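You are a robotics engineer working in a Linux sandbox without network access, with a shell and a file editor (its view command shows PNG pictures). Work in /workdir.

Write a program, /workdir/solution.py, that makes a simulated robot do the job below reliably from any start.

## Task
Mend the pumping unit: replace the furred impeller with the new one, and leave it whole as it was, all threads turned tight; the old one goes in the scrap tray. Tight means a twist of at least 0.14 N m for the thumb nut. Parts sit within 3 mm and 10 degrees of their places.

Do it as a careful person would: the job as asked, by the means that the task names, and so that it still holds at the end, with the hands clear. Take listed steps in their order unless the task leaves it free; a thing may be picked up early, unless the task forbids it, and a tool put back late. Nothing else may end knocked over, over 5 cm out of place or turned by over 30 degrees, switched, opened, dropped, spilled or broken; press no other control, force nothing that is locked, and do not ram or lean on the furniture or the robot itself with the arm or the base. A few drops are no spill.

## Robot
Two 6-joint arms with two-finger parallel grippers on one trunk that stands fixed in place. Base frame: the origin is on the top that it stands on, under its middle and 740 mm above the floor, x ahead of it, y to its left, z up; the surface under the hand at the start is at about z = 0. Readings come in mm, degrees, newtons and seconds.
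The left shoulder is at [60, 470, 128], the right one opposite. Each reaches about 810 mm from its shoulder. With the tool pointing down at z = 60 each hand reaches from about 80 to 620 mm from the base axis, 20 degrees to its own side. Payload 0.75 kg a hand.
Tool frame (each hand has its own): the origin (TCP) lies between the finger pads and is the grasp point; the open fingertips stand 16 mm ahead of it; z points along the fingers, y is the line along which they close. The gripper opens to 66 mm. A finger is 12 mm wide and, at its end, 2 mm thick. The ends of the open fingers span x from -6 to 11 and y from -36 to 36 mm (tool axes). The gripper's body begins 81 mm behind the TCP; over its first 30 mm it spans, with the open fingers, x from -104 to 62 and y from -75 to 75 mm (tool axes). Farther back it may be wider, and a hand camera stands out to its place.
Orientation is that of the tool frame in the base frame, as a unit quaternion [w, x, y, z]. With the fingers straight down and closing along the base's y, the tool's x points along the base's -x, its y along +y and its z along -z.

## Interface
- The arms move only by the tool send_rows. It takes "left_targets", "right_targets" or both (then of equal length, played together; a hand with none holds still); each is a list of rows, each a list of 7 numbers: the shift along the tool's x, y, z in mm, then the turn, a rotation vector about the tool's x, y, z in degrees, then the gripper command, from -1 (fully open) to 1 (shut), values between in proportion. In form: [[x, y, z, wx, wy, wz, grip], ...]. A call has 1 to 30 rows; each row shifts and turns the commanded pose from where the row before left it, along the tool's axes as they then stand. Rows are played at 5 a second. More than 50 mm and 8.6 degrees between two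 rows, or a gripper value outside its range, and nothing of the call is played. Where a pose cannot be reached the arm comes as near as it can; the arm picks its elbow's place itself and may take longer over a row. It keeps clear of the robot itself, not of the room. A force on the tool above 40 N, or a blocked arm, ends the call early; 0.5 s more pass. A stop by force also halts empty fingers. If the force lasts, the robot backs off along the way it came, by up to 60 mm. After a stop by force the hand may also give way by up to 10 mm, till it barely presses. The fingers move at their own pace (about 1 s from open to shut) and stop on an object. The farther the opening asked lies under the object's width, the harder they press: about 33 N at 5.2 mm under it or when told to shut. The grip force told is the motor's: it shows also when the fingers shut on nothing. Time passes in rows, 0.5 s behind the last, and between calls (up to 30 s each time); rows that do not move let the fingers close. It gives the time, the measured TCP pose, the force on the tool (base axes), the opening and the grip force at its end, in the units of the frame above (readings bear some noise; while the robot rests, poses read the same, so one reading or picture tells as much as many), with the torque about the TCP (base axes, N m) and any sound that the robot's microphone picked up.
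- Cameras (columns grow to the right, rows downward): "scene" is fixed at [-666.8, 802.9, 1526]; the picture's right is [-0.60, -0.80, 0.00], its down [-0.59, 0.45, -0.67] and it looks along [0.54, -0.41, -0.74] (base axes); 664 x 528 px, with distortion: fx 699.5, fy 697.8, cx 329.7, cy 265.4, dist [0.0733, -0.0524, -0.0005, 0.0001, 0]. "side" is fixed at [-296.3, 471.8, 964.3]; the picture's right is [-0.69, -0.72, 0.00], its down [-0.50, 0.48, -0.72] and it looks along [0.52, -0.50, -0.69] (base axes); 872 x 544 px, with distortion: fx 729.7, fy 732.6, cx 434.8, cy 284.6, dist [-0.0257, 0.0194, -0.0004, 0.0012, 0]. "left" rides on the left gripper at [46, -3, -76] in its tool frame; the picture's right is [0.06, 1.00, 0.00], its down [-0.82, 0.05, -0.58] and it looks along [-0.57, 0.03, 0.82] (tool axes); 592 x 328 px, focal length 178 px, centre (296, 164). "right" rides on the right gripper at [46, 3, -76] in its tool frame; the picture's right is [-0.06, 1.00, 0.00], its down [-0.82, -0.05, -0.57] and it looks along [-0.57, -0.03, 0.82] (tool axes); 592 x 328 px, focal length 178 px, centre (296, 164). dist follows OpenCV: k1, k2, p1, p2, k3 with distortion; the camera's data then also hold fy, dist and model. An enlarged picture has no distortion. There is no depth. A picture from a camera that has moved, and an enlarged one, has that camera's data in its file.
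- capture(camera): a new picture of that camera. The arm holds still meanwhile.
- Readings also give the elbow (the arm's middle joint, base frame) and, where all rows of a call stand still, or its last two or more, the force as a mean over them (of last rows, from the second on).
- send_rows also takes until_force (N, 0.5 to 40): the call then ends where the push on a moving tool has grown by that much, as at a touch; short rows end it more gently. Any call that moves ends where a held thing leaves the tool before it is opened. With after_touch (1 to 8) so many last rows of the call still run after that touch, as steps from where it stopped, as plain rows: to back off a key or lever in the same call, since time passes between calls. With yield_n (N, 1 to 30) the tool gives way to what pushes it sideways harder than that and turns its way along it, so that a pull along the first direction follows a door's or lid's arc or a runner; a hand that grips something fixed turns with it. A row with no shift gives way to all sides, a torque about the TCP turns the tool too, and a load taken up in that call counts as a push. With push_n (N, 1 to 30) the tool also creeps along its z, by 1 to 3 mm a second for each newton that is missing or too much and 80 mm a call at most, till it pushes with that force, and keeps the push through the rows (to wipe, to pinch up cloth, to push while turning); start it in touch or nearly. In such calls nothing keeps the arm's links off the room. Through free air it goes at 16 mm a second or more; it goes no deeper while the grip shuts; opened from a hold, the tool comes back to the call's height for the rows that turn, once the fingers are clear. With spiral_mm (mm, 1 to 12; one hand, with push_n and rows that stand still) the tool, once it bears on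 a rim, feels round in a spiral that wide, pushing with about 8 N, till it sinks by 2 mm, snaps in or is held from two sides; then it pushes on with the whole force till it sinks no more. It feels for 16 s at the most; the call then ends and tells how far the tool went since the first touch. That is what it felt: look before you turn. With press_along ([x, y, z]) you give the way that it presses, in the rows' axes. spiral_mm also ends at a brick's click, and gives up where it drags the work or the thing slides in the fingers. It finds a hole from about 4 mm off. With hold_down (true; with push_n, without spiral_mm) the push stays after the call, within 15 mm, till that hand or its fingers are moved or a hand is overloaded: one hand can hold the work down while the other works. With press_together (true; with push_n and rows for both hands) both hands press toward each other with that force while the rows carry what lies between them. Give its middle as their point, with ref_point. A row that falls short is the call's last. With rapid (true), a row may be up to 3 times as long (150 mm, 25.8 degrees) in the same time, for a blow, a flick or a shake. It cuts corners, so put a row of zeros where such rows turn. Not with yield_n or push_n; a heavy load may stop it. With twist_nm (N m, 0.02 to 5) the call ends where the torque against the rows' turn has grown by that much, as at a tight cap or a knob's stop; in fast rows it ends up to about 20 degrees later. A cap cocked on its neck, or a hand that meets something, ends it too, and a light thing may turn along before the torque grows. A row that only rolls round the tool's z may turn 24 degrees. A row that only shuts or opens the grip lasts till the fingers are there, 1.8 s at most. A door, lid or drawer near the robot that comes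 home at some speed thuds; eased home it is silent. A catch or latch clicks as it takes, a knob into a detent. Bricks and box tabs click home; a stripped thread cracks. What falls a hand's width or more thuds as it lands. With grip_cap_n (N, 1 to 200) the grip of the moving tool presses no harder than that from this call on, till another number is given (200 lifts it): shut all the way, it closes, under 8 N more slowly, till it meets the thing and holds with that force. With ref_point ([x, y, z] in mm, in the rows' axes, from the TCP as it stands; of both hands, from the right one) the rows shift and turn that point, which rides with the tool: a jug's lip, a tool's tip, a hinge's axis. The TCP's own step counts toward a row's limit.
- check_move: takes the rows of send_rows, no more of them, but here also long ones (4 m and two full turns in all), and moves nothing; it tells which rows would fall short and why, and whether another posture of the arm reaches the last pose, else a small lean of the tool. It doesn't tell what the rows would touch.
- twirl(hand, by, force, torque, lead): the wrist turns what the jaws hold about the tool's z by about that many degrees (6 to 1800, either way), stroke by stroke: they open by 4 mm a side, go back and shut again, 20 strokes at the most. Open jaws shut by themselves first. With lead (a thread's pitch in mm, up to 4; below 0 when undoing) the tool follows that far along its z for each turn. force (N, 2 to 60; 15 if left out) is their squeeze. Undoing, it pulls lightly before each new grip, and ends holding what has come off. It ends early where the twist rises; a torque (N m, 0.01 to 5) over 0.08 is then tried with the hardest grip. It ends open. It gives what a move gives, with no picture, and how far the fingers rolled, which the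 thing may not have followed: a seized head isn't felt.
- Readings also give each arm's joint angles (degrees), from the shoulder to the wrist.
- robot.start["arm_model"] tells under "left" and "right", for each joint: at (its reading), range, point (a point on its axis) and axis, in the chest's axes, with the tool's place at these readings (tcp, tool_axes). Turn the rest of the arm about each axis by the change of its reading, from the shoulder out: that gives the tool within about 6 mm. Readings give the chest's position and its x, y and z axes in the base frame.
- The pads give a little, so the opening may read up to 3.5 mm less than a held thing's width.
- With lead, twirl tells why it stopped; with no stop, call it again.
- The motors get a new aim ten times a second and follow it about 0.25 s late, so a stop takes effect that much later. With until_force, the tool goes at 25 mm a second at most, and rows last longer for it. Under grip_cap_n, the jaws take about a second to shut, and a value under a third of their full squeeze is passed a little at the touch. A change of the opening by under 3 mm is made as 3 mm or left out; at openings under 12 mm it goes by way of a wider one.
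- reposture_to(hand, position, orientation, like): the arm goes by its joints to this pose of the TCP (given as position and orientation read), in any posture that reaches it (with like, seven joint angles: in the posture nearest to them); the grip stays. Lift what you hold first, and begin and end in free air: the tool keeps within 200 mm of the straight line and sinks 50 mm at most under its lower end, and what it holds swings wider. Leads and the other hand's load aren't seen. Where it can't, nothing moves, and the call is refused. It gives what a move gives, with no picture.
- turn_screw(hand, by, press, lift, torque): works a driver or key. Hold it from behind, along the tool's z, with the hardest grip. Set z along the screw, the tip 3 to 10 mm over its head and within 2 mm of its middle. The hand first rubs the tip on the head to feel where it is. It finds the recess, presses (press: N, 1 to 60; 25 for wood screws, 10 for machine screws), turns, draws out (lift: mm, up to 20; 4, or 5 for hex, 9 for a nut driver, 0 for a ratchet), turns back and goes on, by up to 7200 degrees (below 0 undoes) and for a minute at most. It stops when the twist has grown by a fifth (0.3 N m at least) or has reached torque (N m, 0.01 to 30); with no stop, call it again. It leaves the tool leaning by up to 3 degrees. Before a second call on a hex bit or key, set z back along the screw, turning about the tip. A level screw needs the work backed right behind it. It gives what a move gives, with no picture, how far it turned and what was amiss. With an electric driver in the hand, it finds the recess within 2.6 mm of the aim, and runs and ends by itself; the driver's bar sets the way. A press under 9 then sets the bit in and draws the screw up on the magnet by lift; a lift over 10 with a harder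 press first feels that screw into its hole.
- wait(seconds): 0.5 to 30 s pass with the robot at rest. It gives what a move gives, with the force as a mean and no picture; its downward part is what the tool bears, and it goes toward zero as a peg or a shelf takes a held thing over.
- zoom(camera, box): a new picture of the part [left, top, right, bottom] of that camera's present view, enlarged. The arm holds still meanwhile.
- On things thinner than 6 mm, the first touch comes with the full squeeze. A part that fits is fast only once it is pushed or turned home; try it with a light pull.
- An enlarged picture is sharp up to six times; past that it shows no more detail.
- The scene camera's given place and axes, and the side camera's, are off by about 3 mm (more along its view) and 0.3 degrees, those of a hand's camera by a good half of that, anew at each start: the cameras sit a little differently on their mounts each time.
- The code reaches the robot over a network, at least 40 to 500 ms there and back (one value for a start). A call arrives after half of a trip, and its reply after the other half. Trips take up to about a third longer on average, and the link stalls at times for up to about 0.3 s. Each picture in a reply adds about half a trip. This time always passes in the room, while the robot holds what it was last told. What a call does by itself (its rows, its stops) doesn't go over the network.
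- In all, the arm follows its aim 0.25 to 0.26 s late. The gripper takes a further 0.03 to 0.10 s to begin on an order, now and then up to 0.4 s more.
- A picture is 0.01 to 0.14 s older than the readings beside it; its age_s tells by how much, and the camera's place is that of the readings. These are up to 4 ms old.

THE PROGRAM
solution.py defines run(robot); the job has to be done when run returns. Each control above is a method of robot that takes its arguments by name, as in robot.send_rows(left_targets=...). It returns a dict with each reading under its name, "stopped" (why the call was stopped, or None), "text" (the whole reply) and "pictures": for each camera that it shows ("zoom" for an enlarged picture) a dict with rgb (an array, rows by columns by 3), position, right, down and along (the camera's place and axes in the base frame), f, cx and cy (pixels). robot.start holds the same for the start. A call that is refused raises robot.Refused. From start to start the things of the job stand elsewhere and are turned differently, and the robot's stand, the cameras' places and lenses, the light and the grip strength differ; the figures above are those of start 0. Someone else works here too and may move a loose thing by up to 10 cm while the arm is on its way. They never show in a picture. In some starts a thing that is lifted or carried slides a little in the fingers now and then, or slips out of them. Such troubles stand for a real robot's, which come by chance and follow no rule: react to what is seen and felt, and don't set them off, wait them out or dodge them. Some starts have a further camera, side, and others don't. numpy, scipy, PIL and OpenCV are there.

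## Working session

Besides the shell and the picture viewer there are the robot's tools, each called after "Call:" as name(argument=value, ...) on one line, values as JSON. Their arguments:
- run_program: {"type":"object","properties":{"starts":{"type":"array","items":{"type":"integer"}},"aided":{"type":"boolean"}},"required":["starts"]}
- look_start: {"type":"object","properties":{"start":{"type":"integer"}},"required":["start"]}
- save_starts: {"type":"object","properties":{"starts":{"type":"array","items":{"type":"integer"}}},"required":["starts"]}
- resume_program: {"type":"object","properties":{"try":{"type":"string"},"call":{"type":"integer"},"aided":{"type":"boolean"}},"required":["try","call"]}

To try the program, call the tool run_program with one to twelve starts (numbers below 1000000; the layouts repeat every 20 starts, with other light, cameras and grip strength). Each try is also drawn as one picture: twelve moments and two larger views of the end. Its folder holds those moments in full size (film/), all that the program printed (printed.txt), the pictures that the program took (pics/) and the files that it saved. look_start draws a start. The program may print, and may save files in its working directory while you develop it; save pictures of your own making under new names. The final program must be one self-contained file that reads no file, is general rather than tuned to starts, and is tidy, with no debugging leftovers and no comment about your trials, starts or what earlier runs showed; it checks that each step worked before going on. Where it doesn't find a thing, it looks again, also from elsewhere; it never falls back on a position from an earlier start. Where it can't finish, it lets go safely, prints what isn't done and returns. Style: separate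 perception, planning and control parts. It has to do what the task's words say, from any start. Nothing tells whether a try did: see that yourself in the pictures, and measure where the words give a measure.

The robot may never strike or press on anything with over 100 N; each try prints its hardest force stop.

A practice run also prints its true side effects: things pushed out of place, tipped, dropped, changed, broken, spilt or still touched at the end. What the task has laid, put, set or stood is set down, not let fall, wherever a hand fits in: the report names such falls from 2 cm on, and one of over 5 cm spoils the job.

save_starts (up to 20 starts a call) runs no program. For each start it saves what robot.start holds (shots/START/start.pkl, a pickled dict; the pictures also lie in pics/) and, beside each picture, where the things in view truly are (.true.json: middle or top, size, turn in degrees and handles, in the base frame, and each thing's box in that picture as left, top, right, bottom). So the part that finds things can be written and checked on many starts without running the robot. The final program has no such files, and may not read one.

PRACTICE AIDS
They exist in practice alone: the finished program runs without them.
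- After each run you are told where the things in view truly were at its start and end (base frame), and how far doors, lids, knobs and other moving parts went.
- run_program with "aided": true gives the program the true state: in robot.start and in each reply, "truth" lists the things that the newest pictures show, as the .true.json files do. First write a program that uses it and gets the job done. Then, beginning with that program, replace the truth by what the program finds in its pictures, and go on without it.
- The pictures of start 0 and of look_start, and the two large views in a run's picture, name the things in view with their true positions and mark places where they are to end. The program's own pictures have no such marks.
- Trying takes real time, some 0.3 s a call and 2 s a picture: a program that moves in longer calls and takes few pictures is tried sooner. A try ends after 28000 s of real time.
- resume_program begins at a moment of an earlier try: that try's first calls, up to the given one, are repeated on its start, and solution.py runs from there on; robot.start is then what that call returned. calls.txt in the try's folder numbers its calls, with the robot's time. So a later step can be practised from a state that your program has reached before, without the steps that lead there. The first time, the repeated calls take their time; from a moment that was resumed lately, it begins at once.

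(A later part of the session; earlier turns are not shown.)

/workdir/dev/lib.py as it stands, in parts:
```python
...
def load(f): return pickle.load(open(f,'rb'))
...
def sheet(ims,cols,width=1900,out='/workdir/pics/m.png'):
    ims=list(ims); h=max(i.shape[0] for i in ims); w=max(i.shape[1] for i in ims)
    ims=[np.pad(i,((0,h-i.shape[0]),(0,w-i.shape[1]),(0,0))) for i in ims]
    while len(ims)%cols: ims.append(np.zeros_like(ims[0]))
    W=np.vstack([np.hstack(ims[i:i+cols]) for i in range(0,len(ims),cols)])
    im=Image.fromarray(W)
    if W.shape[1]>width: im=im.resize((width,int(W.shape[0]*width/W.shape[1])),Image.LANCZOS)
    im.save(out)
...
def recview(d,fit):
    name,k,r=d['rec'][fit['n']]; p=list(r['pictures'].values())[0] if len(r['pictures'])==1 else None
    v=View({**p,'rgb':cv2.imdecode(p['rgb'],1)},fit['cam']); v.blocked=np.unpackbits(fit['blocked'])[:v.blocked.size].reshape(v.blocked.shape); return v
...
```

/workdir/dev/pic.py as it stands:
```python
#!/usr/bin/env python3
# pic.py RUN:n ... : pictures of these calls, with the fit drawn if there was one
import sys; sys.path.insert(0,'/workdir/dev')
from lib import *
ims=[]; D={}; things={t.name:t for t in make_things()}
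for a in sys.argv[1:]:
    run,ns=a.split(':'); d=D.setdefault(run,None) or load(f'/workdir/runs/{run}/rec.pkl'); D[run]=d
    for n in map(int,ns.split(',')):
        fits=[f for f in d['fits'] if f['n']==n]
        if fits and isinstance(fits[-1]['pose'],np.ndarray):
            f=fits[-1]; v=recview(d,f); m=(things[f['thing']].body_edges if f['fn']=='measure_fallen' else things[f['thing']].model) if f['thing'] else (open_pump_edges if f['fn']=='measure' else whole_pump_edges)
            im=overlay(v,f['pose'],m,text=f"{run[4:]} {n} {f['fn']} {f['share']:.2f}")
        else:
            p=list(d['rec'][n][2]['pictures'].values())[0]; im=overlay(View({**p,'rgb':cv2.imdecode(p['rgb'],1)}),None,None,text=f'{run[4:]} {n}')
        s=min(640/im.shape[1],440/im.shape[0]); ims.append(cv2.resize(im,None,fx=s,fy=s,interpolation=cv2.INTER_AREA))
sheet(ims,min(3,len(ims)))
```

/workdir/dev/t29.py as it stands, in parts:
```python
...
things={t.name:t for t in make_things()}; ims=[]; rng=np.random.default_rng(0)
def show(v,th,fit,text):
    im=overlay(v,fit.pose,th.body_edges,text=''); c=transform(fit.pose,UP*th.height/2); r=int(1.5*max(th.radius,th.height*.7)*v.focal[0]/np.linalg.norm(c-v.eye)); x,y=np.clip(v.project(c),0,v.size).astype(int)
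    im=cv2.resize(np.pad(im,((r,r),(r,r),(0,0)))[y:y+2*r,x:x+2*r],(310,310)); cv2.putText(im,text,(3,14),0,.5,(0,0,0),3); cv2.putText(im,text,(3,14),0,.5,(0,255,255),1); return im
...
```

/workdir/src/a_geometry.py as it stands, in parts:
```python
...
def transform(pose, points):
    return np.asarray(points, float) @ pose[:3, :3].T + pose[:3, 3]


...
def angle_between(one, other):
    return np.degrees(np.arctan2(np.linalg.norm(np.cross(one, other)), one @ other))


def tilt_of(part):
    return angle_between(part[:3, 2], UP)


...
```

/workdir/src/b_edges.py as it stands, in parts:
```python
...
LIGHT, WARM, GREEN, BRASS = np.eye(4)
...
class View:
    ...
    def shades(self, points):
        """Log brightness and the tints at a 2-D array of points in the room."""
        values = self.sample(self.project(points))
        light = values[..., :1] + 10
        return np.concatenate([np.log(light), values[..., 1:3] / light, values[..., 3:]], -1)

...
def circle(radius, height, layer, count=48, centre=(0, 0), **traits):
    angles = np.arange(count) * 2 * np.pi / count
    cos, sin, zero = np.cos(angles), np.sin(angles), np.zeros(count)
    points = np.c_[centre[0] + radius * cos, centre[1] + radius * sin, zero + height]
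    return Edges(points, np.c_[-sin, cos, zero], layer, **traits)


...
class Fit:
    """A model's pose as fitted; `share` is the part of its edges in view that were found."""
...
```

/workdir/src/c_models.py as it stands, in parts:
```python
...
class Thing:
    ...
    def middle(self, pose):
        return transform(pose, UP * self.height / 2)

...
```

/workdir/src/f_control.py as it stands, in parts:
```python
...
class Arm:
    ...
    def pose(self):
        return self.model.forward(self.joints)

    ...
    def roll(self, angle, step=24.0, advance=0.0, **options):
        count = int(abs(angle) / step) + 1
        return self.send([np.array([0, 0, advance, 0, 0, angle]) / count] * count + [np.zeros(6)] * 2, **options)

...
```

```bash
cd /workdir; python3 dev/pic.py 041_start27:482,487,732,824; dev/L 041_start27 487 509; grep -n "DROPPED\|raised\|measure_fallen\|best_pinch\|best_right\|!! ." runs/041_start27/log.txt | sed 's/  */ /g' | cut -c1-150 | tail -32
```

```text
 487 989.4 * measure_fallen strainer [ 81.6 326.9 34.8] -> <81.9 325.7 73.7 y-180.0 t179.1> 0.81/110 TRUE [78.0, 321.0] z0.0 y-164.0 t180
 488 999.5 move l err [-0.3 -0.2 0. 0.5 -0.2 -0.1] at <32.5 322.2 82.2 y-120.1 t120.9> F[-3.9 -7.7 -3.4] tw -0.06 o 13.3 q6 -1 
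 489 1002.1 move l err [ 0.7 0.1 -1.2 0.2 -0.2 -0. ] at <42.0 337.4 70.6 y-120.0 t121.1> F[-3.5 -7.6 -3.2] tw -0.04 o 13.3 q6 -1 
 489 1002.1 settle l err [ 0.7 0.1 -1.2 0.2 -0.2 -0. ] at <42.0 337.4 70.6 y-120.0 t121.1> F[-3.5 -7.6 -3.2] tw -0.04 o 13.3 q6 -1 
 490 1004.0 move l err [ 0.2 -0.5 0.2 -0.4 0. -0. ] at <42.4 338.2 71.0 y-120.0 t121.8> F[-3.2 -8.1 -3.4] tw -0.02 o 13.3 q6 -1 
 492 1006.5 shut l 25 at <42.4 338.9 71.0 y-120.0 t121.9> F[-2. -6.3 -4.2] tw -0.00 o 0.4 q6 -1 
 493 1009.1 move l err [ 0.3 -0.2 -0.1 -0.6 0.1 0.1] at <42.7 338.7 100.9 y-119.9 t122.4> F[ 0. 1.1 -6.4] tw 0.03 o 0.4 q6 -0 
 493 1009.1 lay_down left
 493 1009.1 best_righting <236.8 246.2 44.7 y165.0 t115.0> part <222.2 207.7 34.7 y-150.2 t55.0>
 494 1012.8 move l err [ 1.3 3.1 1.9 -0.3 -0. -0. ] at <44.0 341.8 288.6 y-119.9 t179.7> F[-1.1 -0.8 -4. ] tw 0.02 o 0.4 q6 14 
 495 1017.3 move l err [-0. -1.4 -1.3 -0.2 0.7 0.2] at <236.8 244.8 285.4 y165.2 t179.3> F[-4.5 5.5 -5.2] tw 0.00 o 0.4 q6 135 
 496 1020.8 move l err [ 1.8 -0.1 1.1 -0.5 -0.2 -0. ] at <238.6 246.2 80.8 y165.0 t115.3> F[-7.8 5.6 0.8] tw 0.06 o 0.4 q6 154 
 497 1023.2 move l err [0.3 0.5 0.4 0.1 0.1 0.3] at <237.1 246.8 50.1 y165.3 t114.9> F[ 1.8 -1.8 3.2] tw 0.02 o 0.4 q6 155 
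 498 1025.5 move l err [-1.2 -0.1 0.1 0.3 0.3 -0.1] at <235.7 246.2 42.8 y164.9 t114.7> F[-4.5 3.1 3.1] tw 0.02 o 0.4 q6 155 
 500 1029.0 move l err [-1.1 -0.7 -0.8 -0. 0. -0.1] at <269.6 235.7 58.1 y164.7 t114.8> F[-8.9 5.8 2.1] tw -0.07 o 16.4 q6 154 
 500 1029.0 find strainer
 500 1029.0 look_for_fallen left strainer [193.8 215. 0. ]
 502 1034.1 move l err [ 0.1 1. 3.3 -0.4 -0.4 -0.1] at <270.0 236.8 234.3 y164.4 t179.4> F[ 6.5 -6.6 4. ] tw -0.04 o 65.9 q6 139 
 503 1039.4 move l err [-1.4 -0.3 0.2 -0.3 -0.6 0. ] at <179.0 241.5 305.2 y-63.5 t179.3> F[ 0.7 -0.6 -5.7] tw -0.03 o 65.9 q6 -8 
 504 1039.4 likely_falls 
 504 1039.4 fixed_views
 506 1039.4 likely_falls [115.5 320. 45. ]
 506 1039.4 look_for_fallen left strainer [115.5 320. 45. ]
 507 1042.0 move l err [ 0. 2. 0.8 -0.3 -0.2 -0.1] at <127.2 286.6 305.8 y-71.8 t179.7> F[ 2.6 -6.2 4.7] tw 0.01 o 65.9 q6 -7 
 508 1042.0 likely_falls [105. 330.5 45. ]
 508 1042.0 examine left strainer [105. 330.5 45. ]
 509 1042.0 * measure_fallen strainer [105. 330.5 45. ] -> <106.7 329.4 77.5 y-58.9 t172.2> 0.88/134 TRUE [105.0, 322.0] z0.0 y-178.0 t180
1032: 756 1833.5 refit raised Trouble('the arm met something on its way')
1036: 757 1837.8 best_righting <146.5 234.3 44.7 y30.0 t115.0> part <170.6 200.9 34.7 y-158.7 t55.0>
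1051: 767 1861.2 * measure_fallen strainer [105. 120.5 45. ] -> <107.3 118.4 73.5 y-179.8 t179.7> 0.72/149 TRUE [105.0, 110.0] z0.0 y58.0 t180
1055: 770 1874.1 * measure_fallen strainer [107.2 118.6 39.1] -> <107.3 116.9 72.2 y-180.0 t178.7> 0.94/144 TRUE [105.0, 110.0] z0.0 y58.0 t180
1057: 770 1874.1 best_pinch <86.4 153.8 66.4 y-165.0 t121.0> w3 slant 120
1059: 770 1874.1 best_pinch <86.4 153.8 66.4 y-165.0 t121.0> w3 slant 120
1065: 775 1895.1 * measure_fallen strainer [106.8 116.3 34.7] -> <107.0 114.8 73.3 y-180.0 t179.8> 0.80/109 TRUE [105.0, 110.0] z0.0 y58.0 t180
1073: 785 1919.8 best_righting <236.8 246.2 44.7 y165.0 t115.0> part <222.2 207.7 34.7 y173.7 t55.0>
1088: 797 1948.6 * measure_fallen strainer [126. 110. 45.] -> <120.0 108.0 73.1 y-180.0 t179.3> 0.74/150 TRUE [118.0, 100.0] z0.0 y50.0 t180
1092: 800 1960.2 * measure_fallen strainer [119.9 107.6 38.8] -> <119.2 106.1 72.6 y-179.9 t179.7> 0.88/159 TRUE [118.0, 100.0] z0.0 y50.0 t180
1094: 800 1960.2 best_pinch <97.6 142.5 66.6 y45.1 t120.2> w3 slant 120
1096: 800 1960.2 best_pinch <97.6 142.5 66.6 y45.1 t120.2> w3 slant 120
1102: 805 1984.0 * measure_fallen strainer [119.3 106.2 34.4] -> <117.2 103.2 72.6 y180.0 t179.1> 0.83/110 TRUE [118.0, 100.0] z0.0 y50.0 t180
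1110: 812 2004.7 best_righting <146.5 234.3 44.7 y30.0 t115.0> part <170.6 200.9 34.7 y-120.2 t55.0>
1125: 824 2034.5 * measure_fallen strainer [126. 89. 45.] -> <117.8 77.7 16.4 y-0.0 t1.6> 0.85/90 TRUE [117.0, 70.0] z0.0 y50.0 t180
1129: 827 2046.6 * measure_fallen strainer [118.2 76.8 50.7] -> <118.3 76.6 72.7 y-180.0 t178.7> 0.93/146 TRUE [117.0, 70.0] z0.0 y50.0 t180
1131: 827 2046.6 best_pinch <118.6 118.9 66.4 y165.0 t121.0> w3 slant 120
1133: 827 2046.6 best_pinch <118.6 118.9 66.4 y165.0 t121.0> w3 slant 120
1139: 832 2068.8 * measure_fallen strainer [117.5 76.3 34.7] -> <120.0 74.0 73.3 y-180.0 t179.2> 0.81/109 TRUE [117.0, 70.0] z0.0 y50.0 t180
1147: 838 2089.2 best_righting <236.8 246.2 44.7 y165.0 t115.0> part <222.2 207.7 34.7 y156.3 t55.0>
1162: 850 2118.7 * measure_fallen strainer [189. 225.5 45. ] -> <159.1 234.8 46.0 y-24.0 t90.2> 0.55/158 TRUE [176.0, 220.0] z-18.0 y66.0 t90
1166: 853 2129.9 * measure_fallen strainer [190.5 220.9 45.9] -> <159.0 233.9 46.2 y-23.3 t89.5> 0.66/183 TRUE [176.0, 220.0] z-18.0 y66.0 t90
1175: 859 2141.8 * measure_fallen strainer [189. 225.5 45. ] -> <159.6 235.5 45.8 y-24.1 t90.2> 0.55/158 TRUE [176.0, 220.0] z-18.0 y66.0 t90
1179: 862 2152.9 * measure_fallen strainer [191. 221.6 45.7] -> <158.8 233.7 46.1 y-24.0 t90.1> 0.54/150 TRUE [176.0, 220.0] z-18.0 y66.0 t90
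1192: 871 2177.2 * measure_fallen strainer [ 346.5 -205. 45. ] -> <396.2 -188.4 35.5 y21.8 t92.5> 0.53/43 TRUE [176.0, 220.0] z-18.0 y66.0 t90
1200: 876 2194.1 * measure_fallen strainer [189. 225.5 45. ] -> <159.5 235.2 46.1 y-23.5 t89.6> 0.45/129 TRUE [176.0, 220.0] z-18.0 y66.0 t90
1214: 885 2217.9 * measure_fallen strainer [189. 225.5 45. ] -> <158.8 234.4 45.9 y-23.5 t90.2> 0.52/148 TRUE [176.0, 220.0] z-18.0 y66.0 t90
1232: 896 2248.1 * measure_fallen strainer [178.5 225.5 45. ] -> <203.2 206.1 24.3 y-23.9 t91.4> 0.46/106 TRUE [176.0, 220.0] z-18.0 y66.0 t90
1246: 905 2269.1 * measure_fallen strainer [178.5 215. 45. ] -> <209.1 207.6 42.0 y-19.8 t104.3> 0.41/119 TRUE [176.0, 220.0] z-18.0 y66.0 t90
1247: 905 2269.1 find raised Trouble('the strainer is nowhere to be seen')
1248: 905 2269.1 recover raised Trouble('the strainer is nowhere to be seen')
1249: 905 2269.1 refit raised Trouble('the strainer is nowhere to be seen')
```

View /workdir/runs/041_start27/film.png

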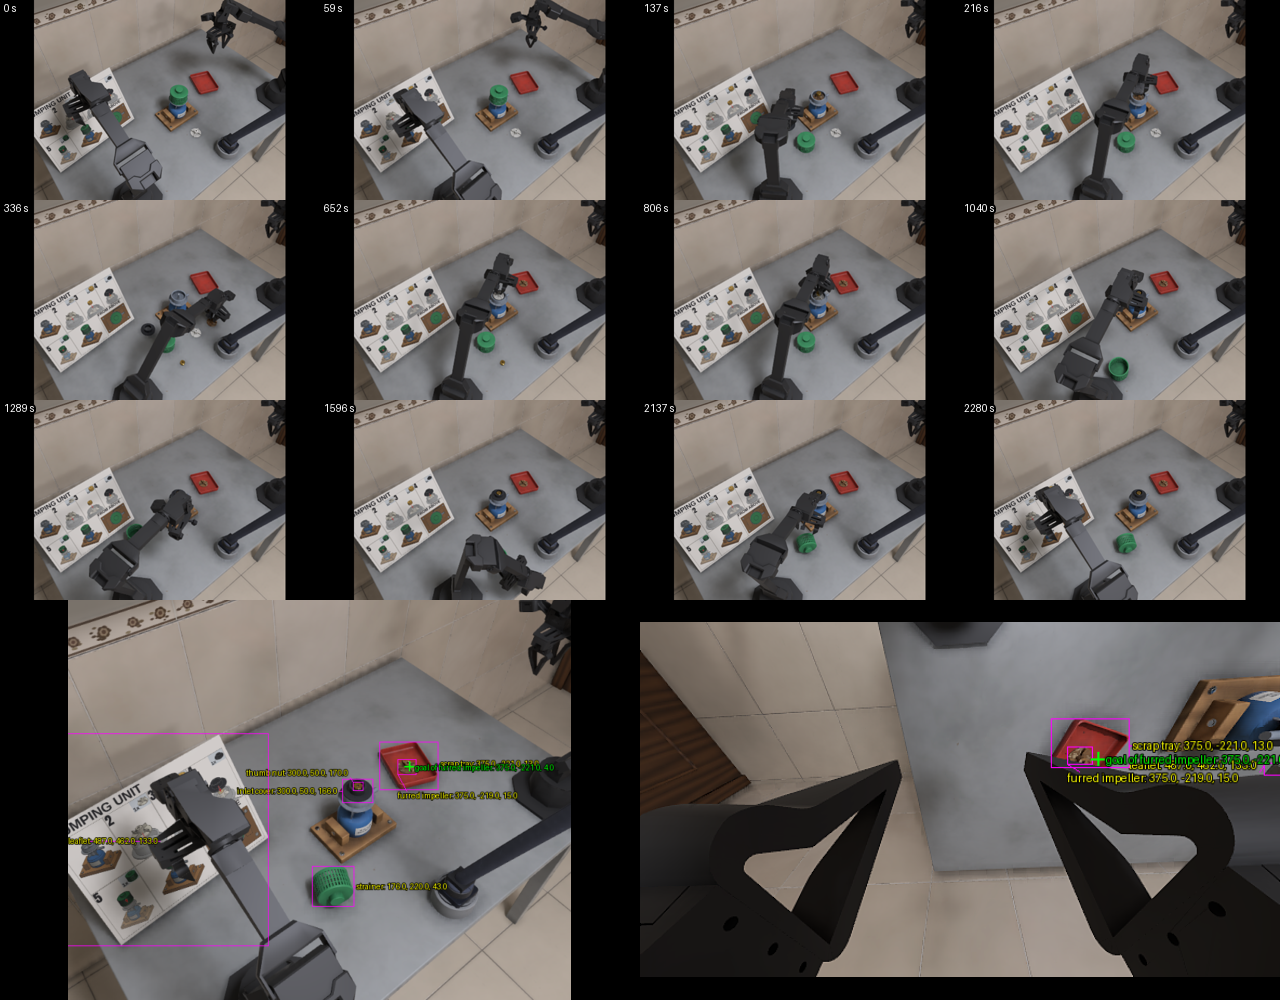

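View /workdir/pics/m.png

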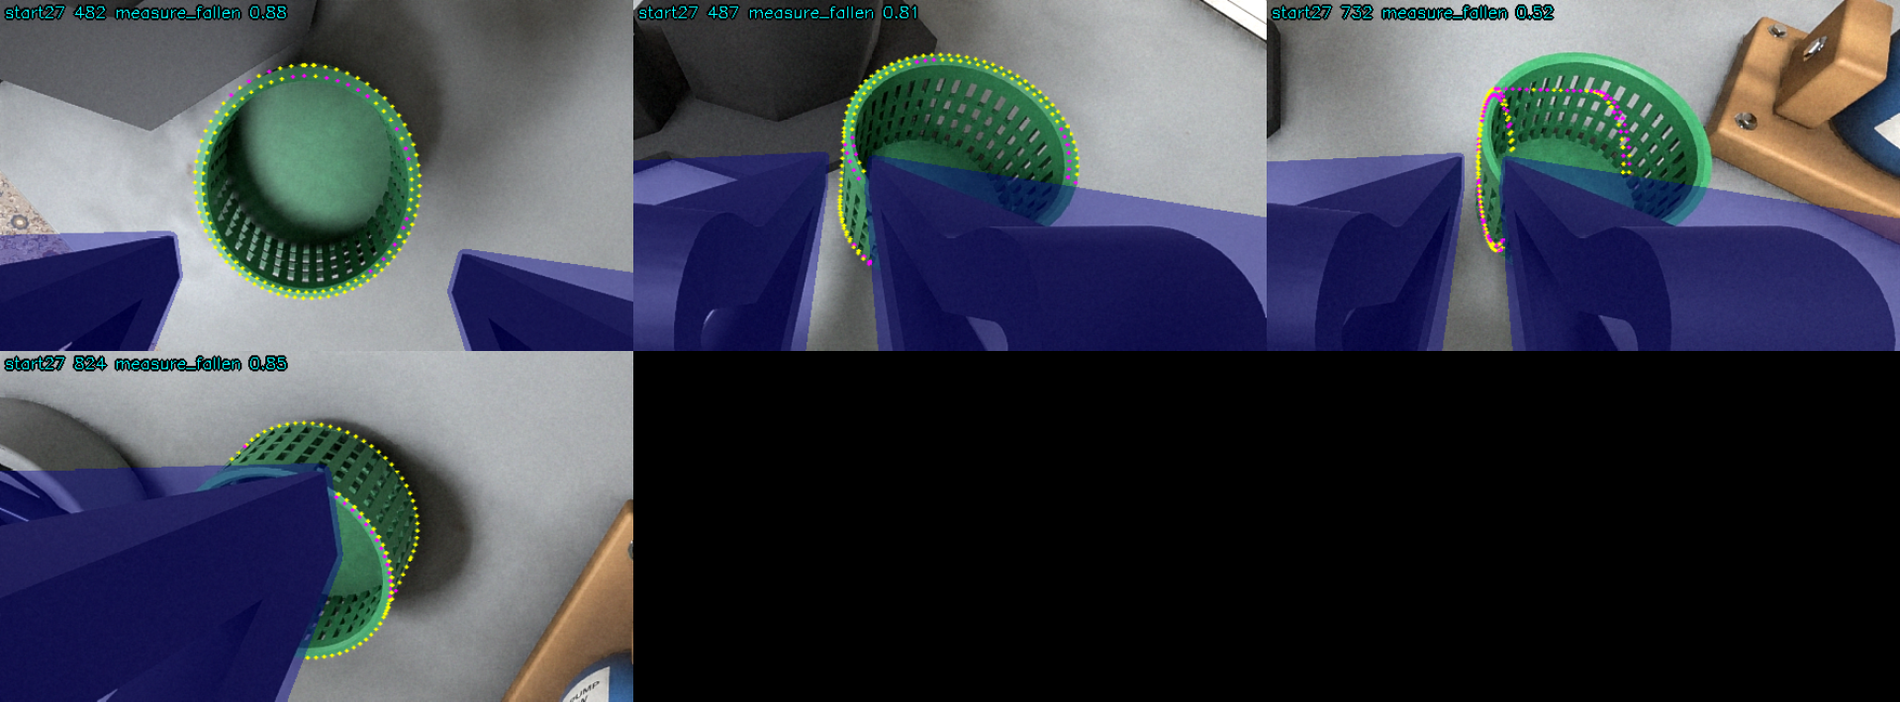

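```bash
cd /workdir; python3 dev/pic.py 041_start27:850,853,862; for s in 17 23 29; do echo == $s; grep -n "DROPPED\|raised\|measure_fallen\|best_pinch\|best_right\|!! ." runs/041_start$s/log.txt | sed 's/  */ /g' | cut -d: -f2- | cut -c1-140 | grep -v " \(set_down\|park\|remove\|refit\|enter\|scrap\|recover\|turn_up\) raised\|pop\|snap" | uniq; done
```

```text
== 17
 284 533.0 !! stopped in row 4 (left hand): the force on the tool passed its limit at 40 N (the readings are from after the stop); the comma
 358 699.6 !! stopped in row 7 (left hand): the torque grew by the amount asked; the commanded pose is now the measured one
 429 806.1 DROPPED strainer <289.7 70.1 183.5 y2.6 t0.3> opening 0.0
 430 806.9 move raised Trouble('the strainer slipped out of the fingers')
== 23
 154 332.1 DROPPED furred impeller <199.4 93.6 167.3 y-0.3 t0.2> opening 16.8
 155 333.1 move raised Trouble('dev: it did not fall')
 155 333.1 take_off raised Trouble('dev: it did not fall')
 160 343.9 DROPPED furred impeller <74.7 96.3 50.1 y-0.1 t0.2> opening 0.0
 161 344.9 move raised Trouble('the furred impeller slipped out of the fingers')
 161 344.9 clear_hands raised Trouble('the furred impeller slipped out of the fingers')
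 166 354.1 * measure_fallen furred impeller [172. 112. 155.] -> <145.3 126.4 215.9 y-32.7 t107.1> 0.43/34 TRUE [91.0, 115.0] z0.0 y-89.0 t0
 167 354.1 * measure_fallen furred impeller [ 92. 112. 3.] -> <91.1 112.4 -3.0 y0.3 t0.4> 0.82/115 TRUE [91.0, 115.0] z0.0 y-89.0 t0
 168 354.1 * measure_fallen furred impeller [240. 168. 20.7] -> <230.9 165.9 26.6 y29.4 t131.0> 0.29/31 TRUE [91.0, 115.0] z0.0 y-89.0 t0
 169 354.1 * measure_fallen furred impeller [156. 168. 20.7] -> <143.9 167.6 16.8 y-8.4 t61.0> 0.23/35 TRUE [91.0, 115.0] z0.0 y-89.0 t0
 172 384.0 * measure_fallen furred impeller [ 91.1 112.4 7.5] -> <91.2 110.5 0.1 y0.4 t0.2> 0.79/107 TRUE [91.0, 115.0] z0.0 y-89.0 t0
 337 773.2 !! stopped in row 9 (left hand): the torque grew by the amount asked; the commanded pose is now the measured one
== 29
 143 307.7 !! stopped in row 5 (left hand): the held thing left the tool; the commanded pose is now the measured one
 144 308.9 move raised Trouble('the thumb nut slipped out of the fingers')
 164 352.3 !! heard: thud
 165 354.7 DROPPED thumb nut <316.0 364.0 127.6 y-165.0 t0.7> opening 0.0
 166 355.7 move raised Trouble('the thumb nut slipped out of the fingers')
 171 363.3 * measure_fallen thumb nut [304. 380. 9.] -> <304.1 379.0 3.1 y-179.3 t169.9> 0.85/108 
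 172 363.3 * measure_fallen thumb nut [224. 308. 9.] -> <235.3 322.8 19.1 y-63.6 t80.6> 0.65/100 
 173 363.3 * measure_fallen thumb nut [240. 312. 9.] -> <236.6 316.3 -10.4 y-78.6 t84.5> 0.62/95 
 175 382.5 * measure_fallen thumb nut [305.2 378.7 -3.3] -> <304.8 377.7 9.1 y-60.4 t176.0> 0.94/129 
 175 382.5 best_pinch <302.2 382.7 19.3 y-60.4 t128.6> w20.7 slant 125
 180 405.3 * measure_fallen thumb nut [304.5 377.9 7.1] -> <305.0 374.1 14.0 y61.2 t178.7> 0.99/151 
 186 422.9 best_righting <318.2 376.9 16.5 y75.0 t140.0> part <316.7 371.3 10.9 y75.0 t85.0>
 198 458.1 * measure_fallen thumb nut [312. 368. 9.] -> <313.3 375.3 12.0 y77.0 t91.3> 0.94/144 TRUE [310.0, 372.0] z-3.0 y166.0 t90
 199 458.1 * measure_fallen thumb nut [232. 308. 9.] -> <235.4 322.6 18.2 y-61.4 t79.6> 0.63/97 TRUE [310.0, 372.0] z-3.0 y166.0 t90
 200 458.1 * measure_fallen thumb nut [324. 368. 9.] -> <312.3 376.2 10.5 y77.4 t91.4> 0.94/144 TRUE [310.0, 372.0] z-3.0 y166.0 t90
 203 481.2 * measure_fallen thumb nut [311.7 369. 11.9] -> <313.8 374.1 12.1 y-104.4 t89.2> 0.96/146 TRUE [310.0, 372.0] z-3.0 y166.0 t90
 203 481.2 best_pinch <311.5 366.1 21.7 y74.3 t165.8> w20.7 slant 75
 208 500.4 * measure_fallen thumb nut [312. 367.8 11.1] -> <311.9 362.6 8.7 y68.4 t89.4> 0.99/147 TRUE [310.0, 372.0] z-3.0 y166.0 t90
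 208 500.4 best_pinch <316.3 380.4 17.2 y77.3 t145.4> w20.7 slant 55
 212 515.0 * measure_fallen thumb nut [313.3 369. 11.1] -> <310.1 359.0 9.9 y-106.7 t90.9> 0.98/149 TRUE [310.0, 372.0] z-3.0 y166.0 t90
 224 543.1 best_righting <315.4 365.2 23.6 y-150.0 t150.0> part <317.4 366.4 4.5 y120.0 t25.0>
 237 578.3 * measure_fallen thumb nut [316. 368. 9.] -> <320.0 367.2 -0.5 y180.0 t177.3> 0.81/112 TRUE [316.0, 372.0] z0.0 y-122.0 t180
 238 578.3 * measure_fallen thumb nut [232. 308. 9.] -> <248.4 317.3 2.9 y4.6 t77.0> 0.59/91 TRUE [316.0, 372.0] z0.0 y-122.0 t180
 239 578.3 * measure_fallen thumb nut [216. 300. 9.] -> <220.1 301.0 12.3 y124.3 t88.1> 0.53/81 TRUE [316.0, 372.0] z0.0 y-122.0 t180
 242 600.5 * measure_fallen thumb nut [319.7 367.3 -7. ] -> <319.2 366.8 9.5 y179.2 t176.2> 0.95/129 TRUE [316.0, 372.0] z0.0 y-122.0 t180
 242 600.5 best_pinch <317.4 375.9 21.2 y-75.8 t125.3> w20.7 slant 125
 247 625.3 * measure_fallen thumb nut [318.8 366.8 7. ] -> <318.7 364.0 14.2 y-59.3 t179.0> 1.00/152 TRUE [316.0, 372.0] z0.0 y-122.0 t180
 255 646.5 best_righting <319.0 380.0 18.6 y75.0 t135.0> part <316.7 371.2 10.8 y-137.9 t80.0>
 267 683.2 * measure_fallen thumb nut [312. 368. 9.] -> <314.2 374.0 8.5 y-127.3 t91.7> 0.95/145 TRUE [311.0, 371.0] z-4.0 y-14.0 t90
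 268 683.2 * measure_fallen thumb nut [324. 364. 9.] -> <313.1 374.7 9.6 y-121.8 t91.4> 0.94/144 TRUE [311.0, 371.0] z-4.0 y-14.0 t90
 269 683.2 * measure_fallen thumb nut [224. 308. 9.] -> <227.8 314.2 -18.6 y5.9 t84.3> 0.66/101 TRUE [311.0, 371.0] z-4.0 y-14.0 t90
 272 704.4 * measure_fallen thumb nut [312.6 367.7 8.3] -> <316.3 372.3 7.1 y-105.0 t89.9> 0.95/146 TRUE [311.0, 371.0] z-4.0 y-14.0 t90
 272 704.4 best_pinch <314.9 367.1 21.6 y74.9 t165.1> w20.7 slant 75
 277 722.9 * measure_fallen thumb nut [314.6 366. 11. ] -> <312.3 361.5 8.6 y61.7 t89.1> 0.99/146 TRUE [311.0, 371.0] z-4.0 y-14.0 t90
 277 722.9 best_pinch <317.2 379.0 17.3 y75.6 t145.7> w20.7 slant 55
 281 737.2 * measure_fallen thumb nut [313.9 367.8 11.1] -> <310.9 357.9 9.6 y-106.3 t90.8> 0.99/151 TRUE [311.0, 371.0] z-4.0 y-14.0 t90
 287 756.1 best_righting <315.4 365.2 23.6 y-150.0 t150.0> part <317.4 366.4 4.5 y120.0 t25.0>
 300 791.4 * measure_fallen thumb nut [320. 368. 9.] -> <324.3 368.2 1.0 y180.0 t177.3> 0.78/107 TRUE [320.0, 373.0] z0.0 y171.0 t180
 301 791.4 * measure_fallen thumb nut [232. 308. 9.] -> <249.0 318.3 8.5 y10.3 t76.9> 0.64/99 TRUE [320.0, 373.0] z0.0 y171.0 t180
 302 791.4 * measure_fallen thumb nut [328. 376. 9.] -> <321.5 369.3 3.9 y-177.2 t169.1> 0.79/100 TRUE [320.0, 373.0] z0.0 y171.0 t180
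 305 812.4 * measure_fallen thumb nut [322.6 368.8 -2.5] -> <323.8 366.6 9.0 y179.4 t176.1> 0.93/126 TRUE [320.0, 373.0] z0.0 y171.0 t180
 305 812.4 best_pinch <322.5 372.1 19.2 y-75.5 t128.7> w20.7 slant 125
 310 832.8 * measure_fallen thumb nut [323.6 367. 7. ] -> <323.3 364.3 14.0 y-59.7 t178.9> 0.99/151 TRUE [320.0, 373.0] z0.0 y171.0 t180
 316 850.5 best_righting <318.2 376.9 16.5 y75.0 t140.0> part <316.7 371.3 10.9 y-123.0 t85.0>
 317 854.1 !! stopped in row 6 (left hand): the held thing left the tool; the commanded pose is now the measured one
 318 855.4 move raised Trouble('the thumb nut slipped out of the fingers')
 318 855.4 lay_down raised Trouble('the thumb nut slipped out of the fingers')
 323 865.5 * measure_fallen thumb nut [328. 372. 9.] -> <321.6 370.1 -2.9 y-7.5 t93.0> 0.90/139 TRUE [324.0, 374.0] z-3.0 y-94.0 t90
 324 865.5 * measure_fallen thumb nut [272. 160. 26.7] -> <260.3 158.4 25.4 y179.2 t87.7> 0.48/74 TRUE [324.0, 374.0] z-3.0 y-94.0 t90
 325 865.5 * measure_fallen thumb nut [240. 168. 26.7] -> <230.8 174.2 27.0 y-2.2 t92.4> 0.61/94 TRUE [324.0, 374.0] z-3.0 y-94.0 t90
 328 886.0 * measure_fallen thumb nut [328. 369.4 -3.2] -> <321.0 368.2 7.5 y-5.4 t92.8> 0.88/135 TRUE [324.0, 374.0] z-3.0 y-94.0 t90
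 328 886.0 best_pinch <322.1 368.1 21.9 y174.6 t172.2> w20.7 slant 85
 333 907.1 * measure_fallen thumb nut [327.5 367.6 11.3] -> <331.9 367.4 8.6 y-5.0 t88.1> 1.00/150 TRUE [324.0, 374.0] z-3.0 y-94.0 t90
 333 907.1 best_pinch <322.5 368.4 20.0 y173.9 t166.9> w20.7 slant 75
 337 921.4 * measure_fallen thumb nut [325.4 368.1 11.2] -> <332.6 367.7 9.5 y-3.8 t86.4> 0.97/148 TRUE [324.0, 374.0] z-3.0 y-94.0 t90
 343 940.3 best_righting <316.5 370.7 18.1 y-105.0 t135.0> part <315.8 368.1 5.3 y101.6 t30.0>
 355 970.5 * measure_fallen thumb nut [316. 376. 9.] -> <317.3 375.5 -1.0 y1.6 t7.2> 0.85/112 TRUE [314.0, 379.0] z0.0 y65.0 t0
 356 970.5 * measure_fallen thumb nut [224. 308. 9.] -> <232.7 317.9 -3.0 y4.8 t81.9> 0.66/101 TRUE [314.0, 379.0] z0.0 y65.0 t0
 357 970.5 * measure_fallen thumb nut [240. 312. 9.] -> <249.2 320.1 10.6 y-91.6 t77.2> 0.69/105 TRUE [314.0, 379.0] z0.0 y65.0 t0
 360 991.8 * measure_fallen thumb nut [316.6 375.8 5.5] -> <318.4 373.2 -6.9 y-0.0 t1.9> 0.88/119 TRUE [314.0, 379.0] z0.0 y65.0 t0
 461 1199.3 !! stopped in row 3 (left hand): the force on the tool passed its limit at 40 N (the readings are from after the stop); the comm
 540 1392.0 !! stopped in row 6 (left hand): the torque grew by the amount asked; the commanded pose is now the measured one
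```

View /workdir/pics/m.png

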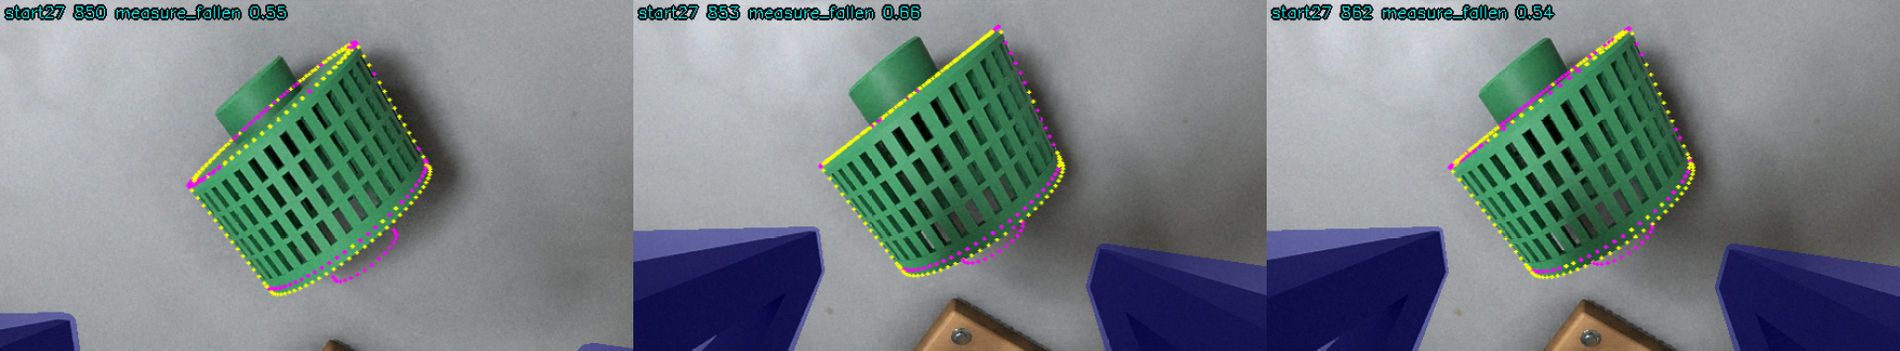

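```bash
cd /workdir; cat > dev/t31.py <<'EOF'
import sys; sys.path.insert(0,'dev')
from t29 import *
th=things['thumb nut']; ims=[]
for run in ('040_start62','041_start29'):
    d=load(f'runs/{run}/rec.pkl')
    for f in d['fits']:
        if f['fn']=='measure_fallen' and f['share']>.75 and f['thing']=='thumb nut':
            v=recview(d,f); pose=f['pose']; sight=angle_between(v.eye-th.middle(pose),pose[:3,2])
            rings = np.array([circle(radius, th.height * (sight < 90), LIGHT, 120).points for radius in (6.5, 7.5, 8.5)])
            light = v.shades(transform(pose, rings)).mean(0) @ LIGHT
            s = np.linalg.norm(np.fft.rfft(np.nan_to_num(light - np.roll(light, 3)))[16:23]) / 120
            if 45<sight<135 or len(ims)%3==0: ims.append(show(v,th,Fit(pose),f"{f['n']} {sight:.0f} {s:.3f} t{tilt_of(pose):.0f}"))
sheet(ims[:24],6)
EOF
python3 dev/t31.py
```

```text
(no output)
```

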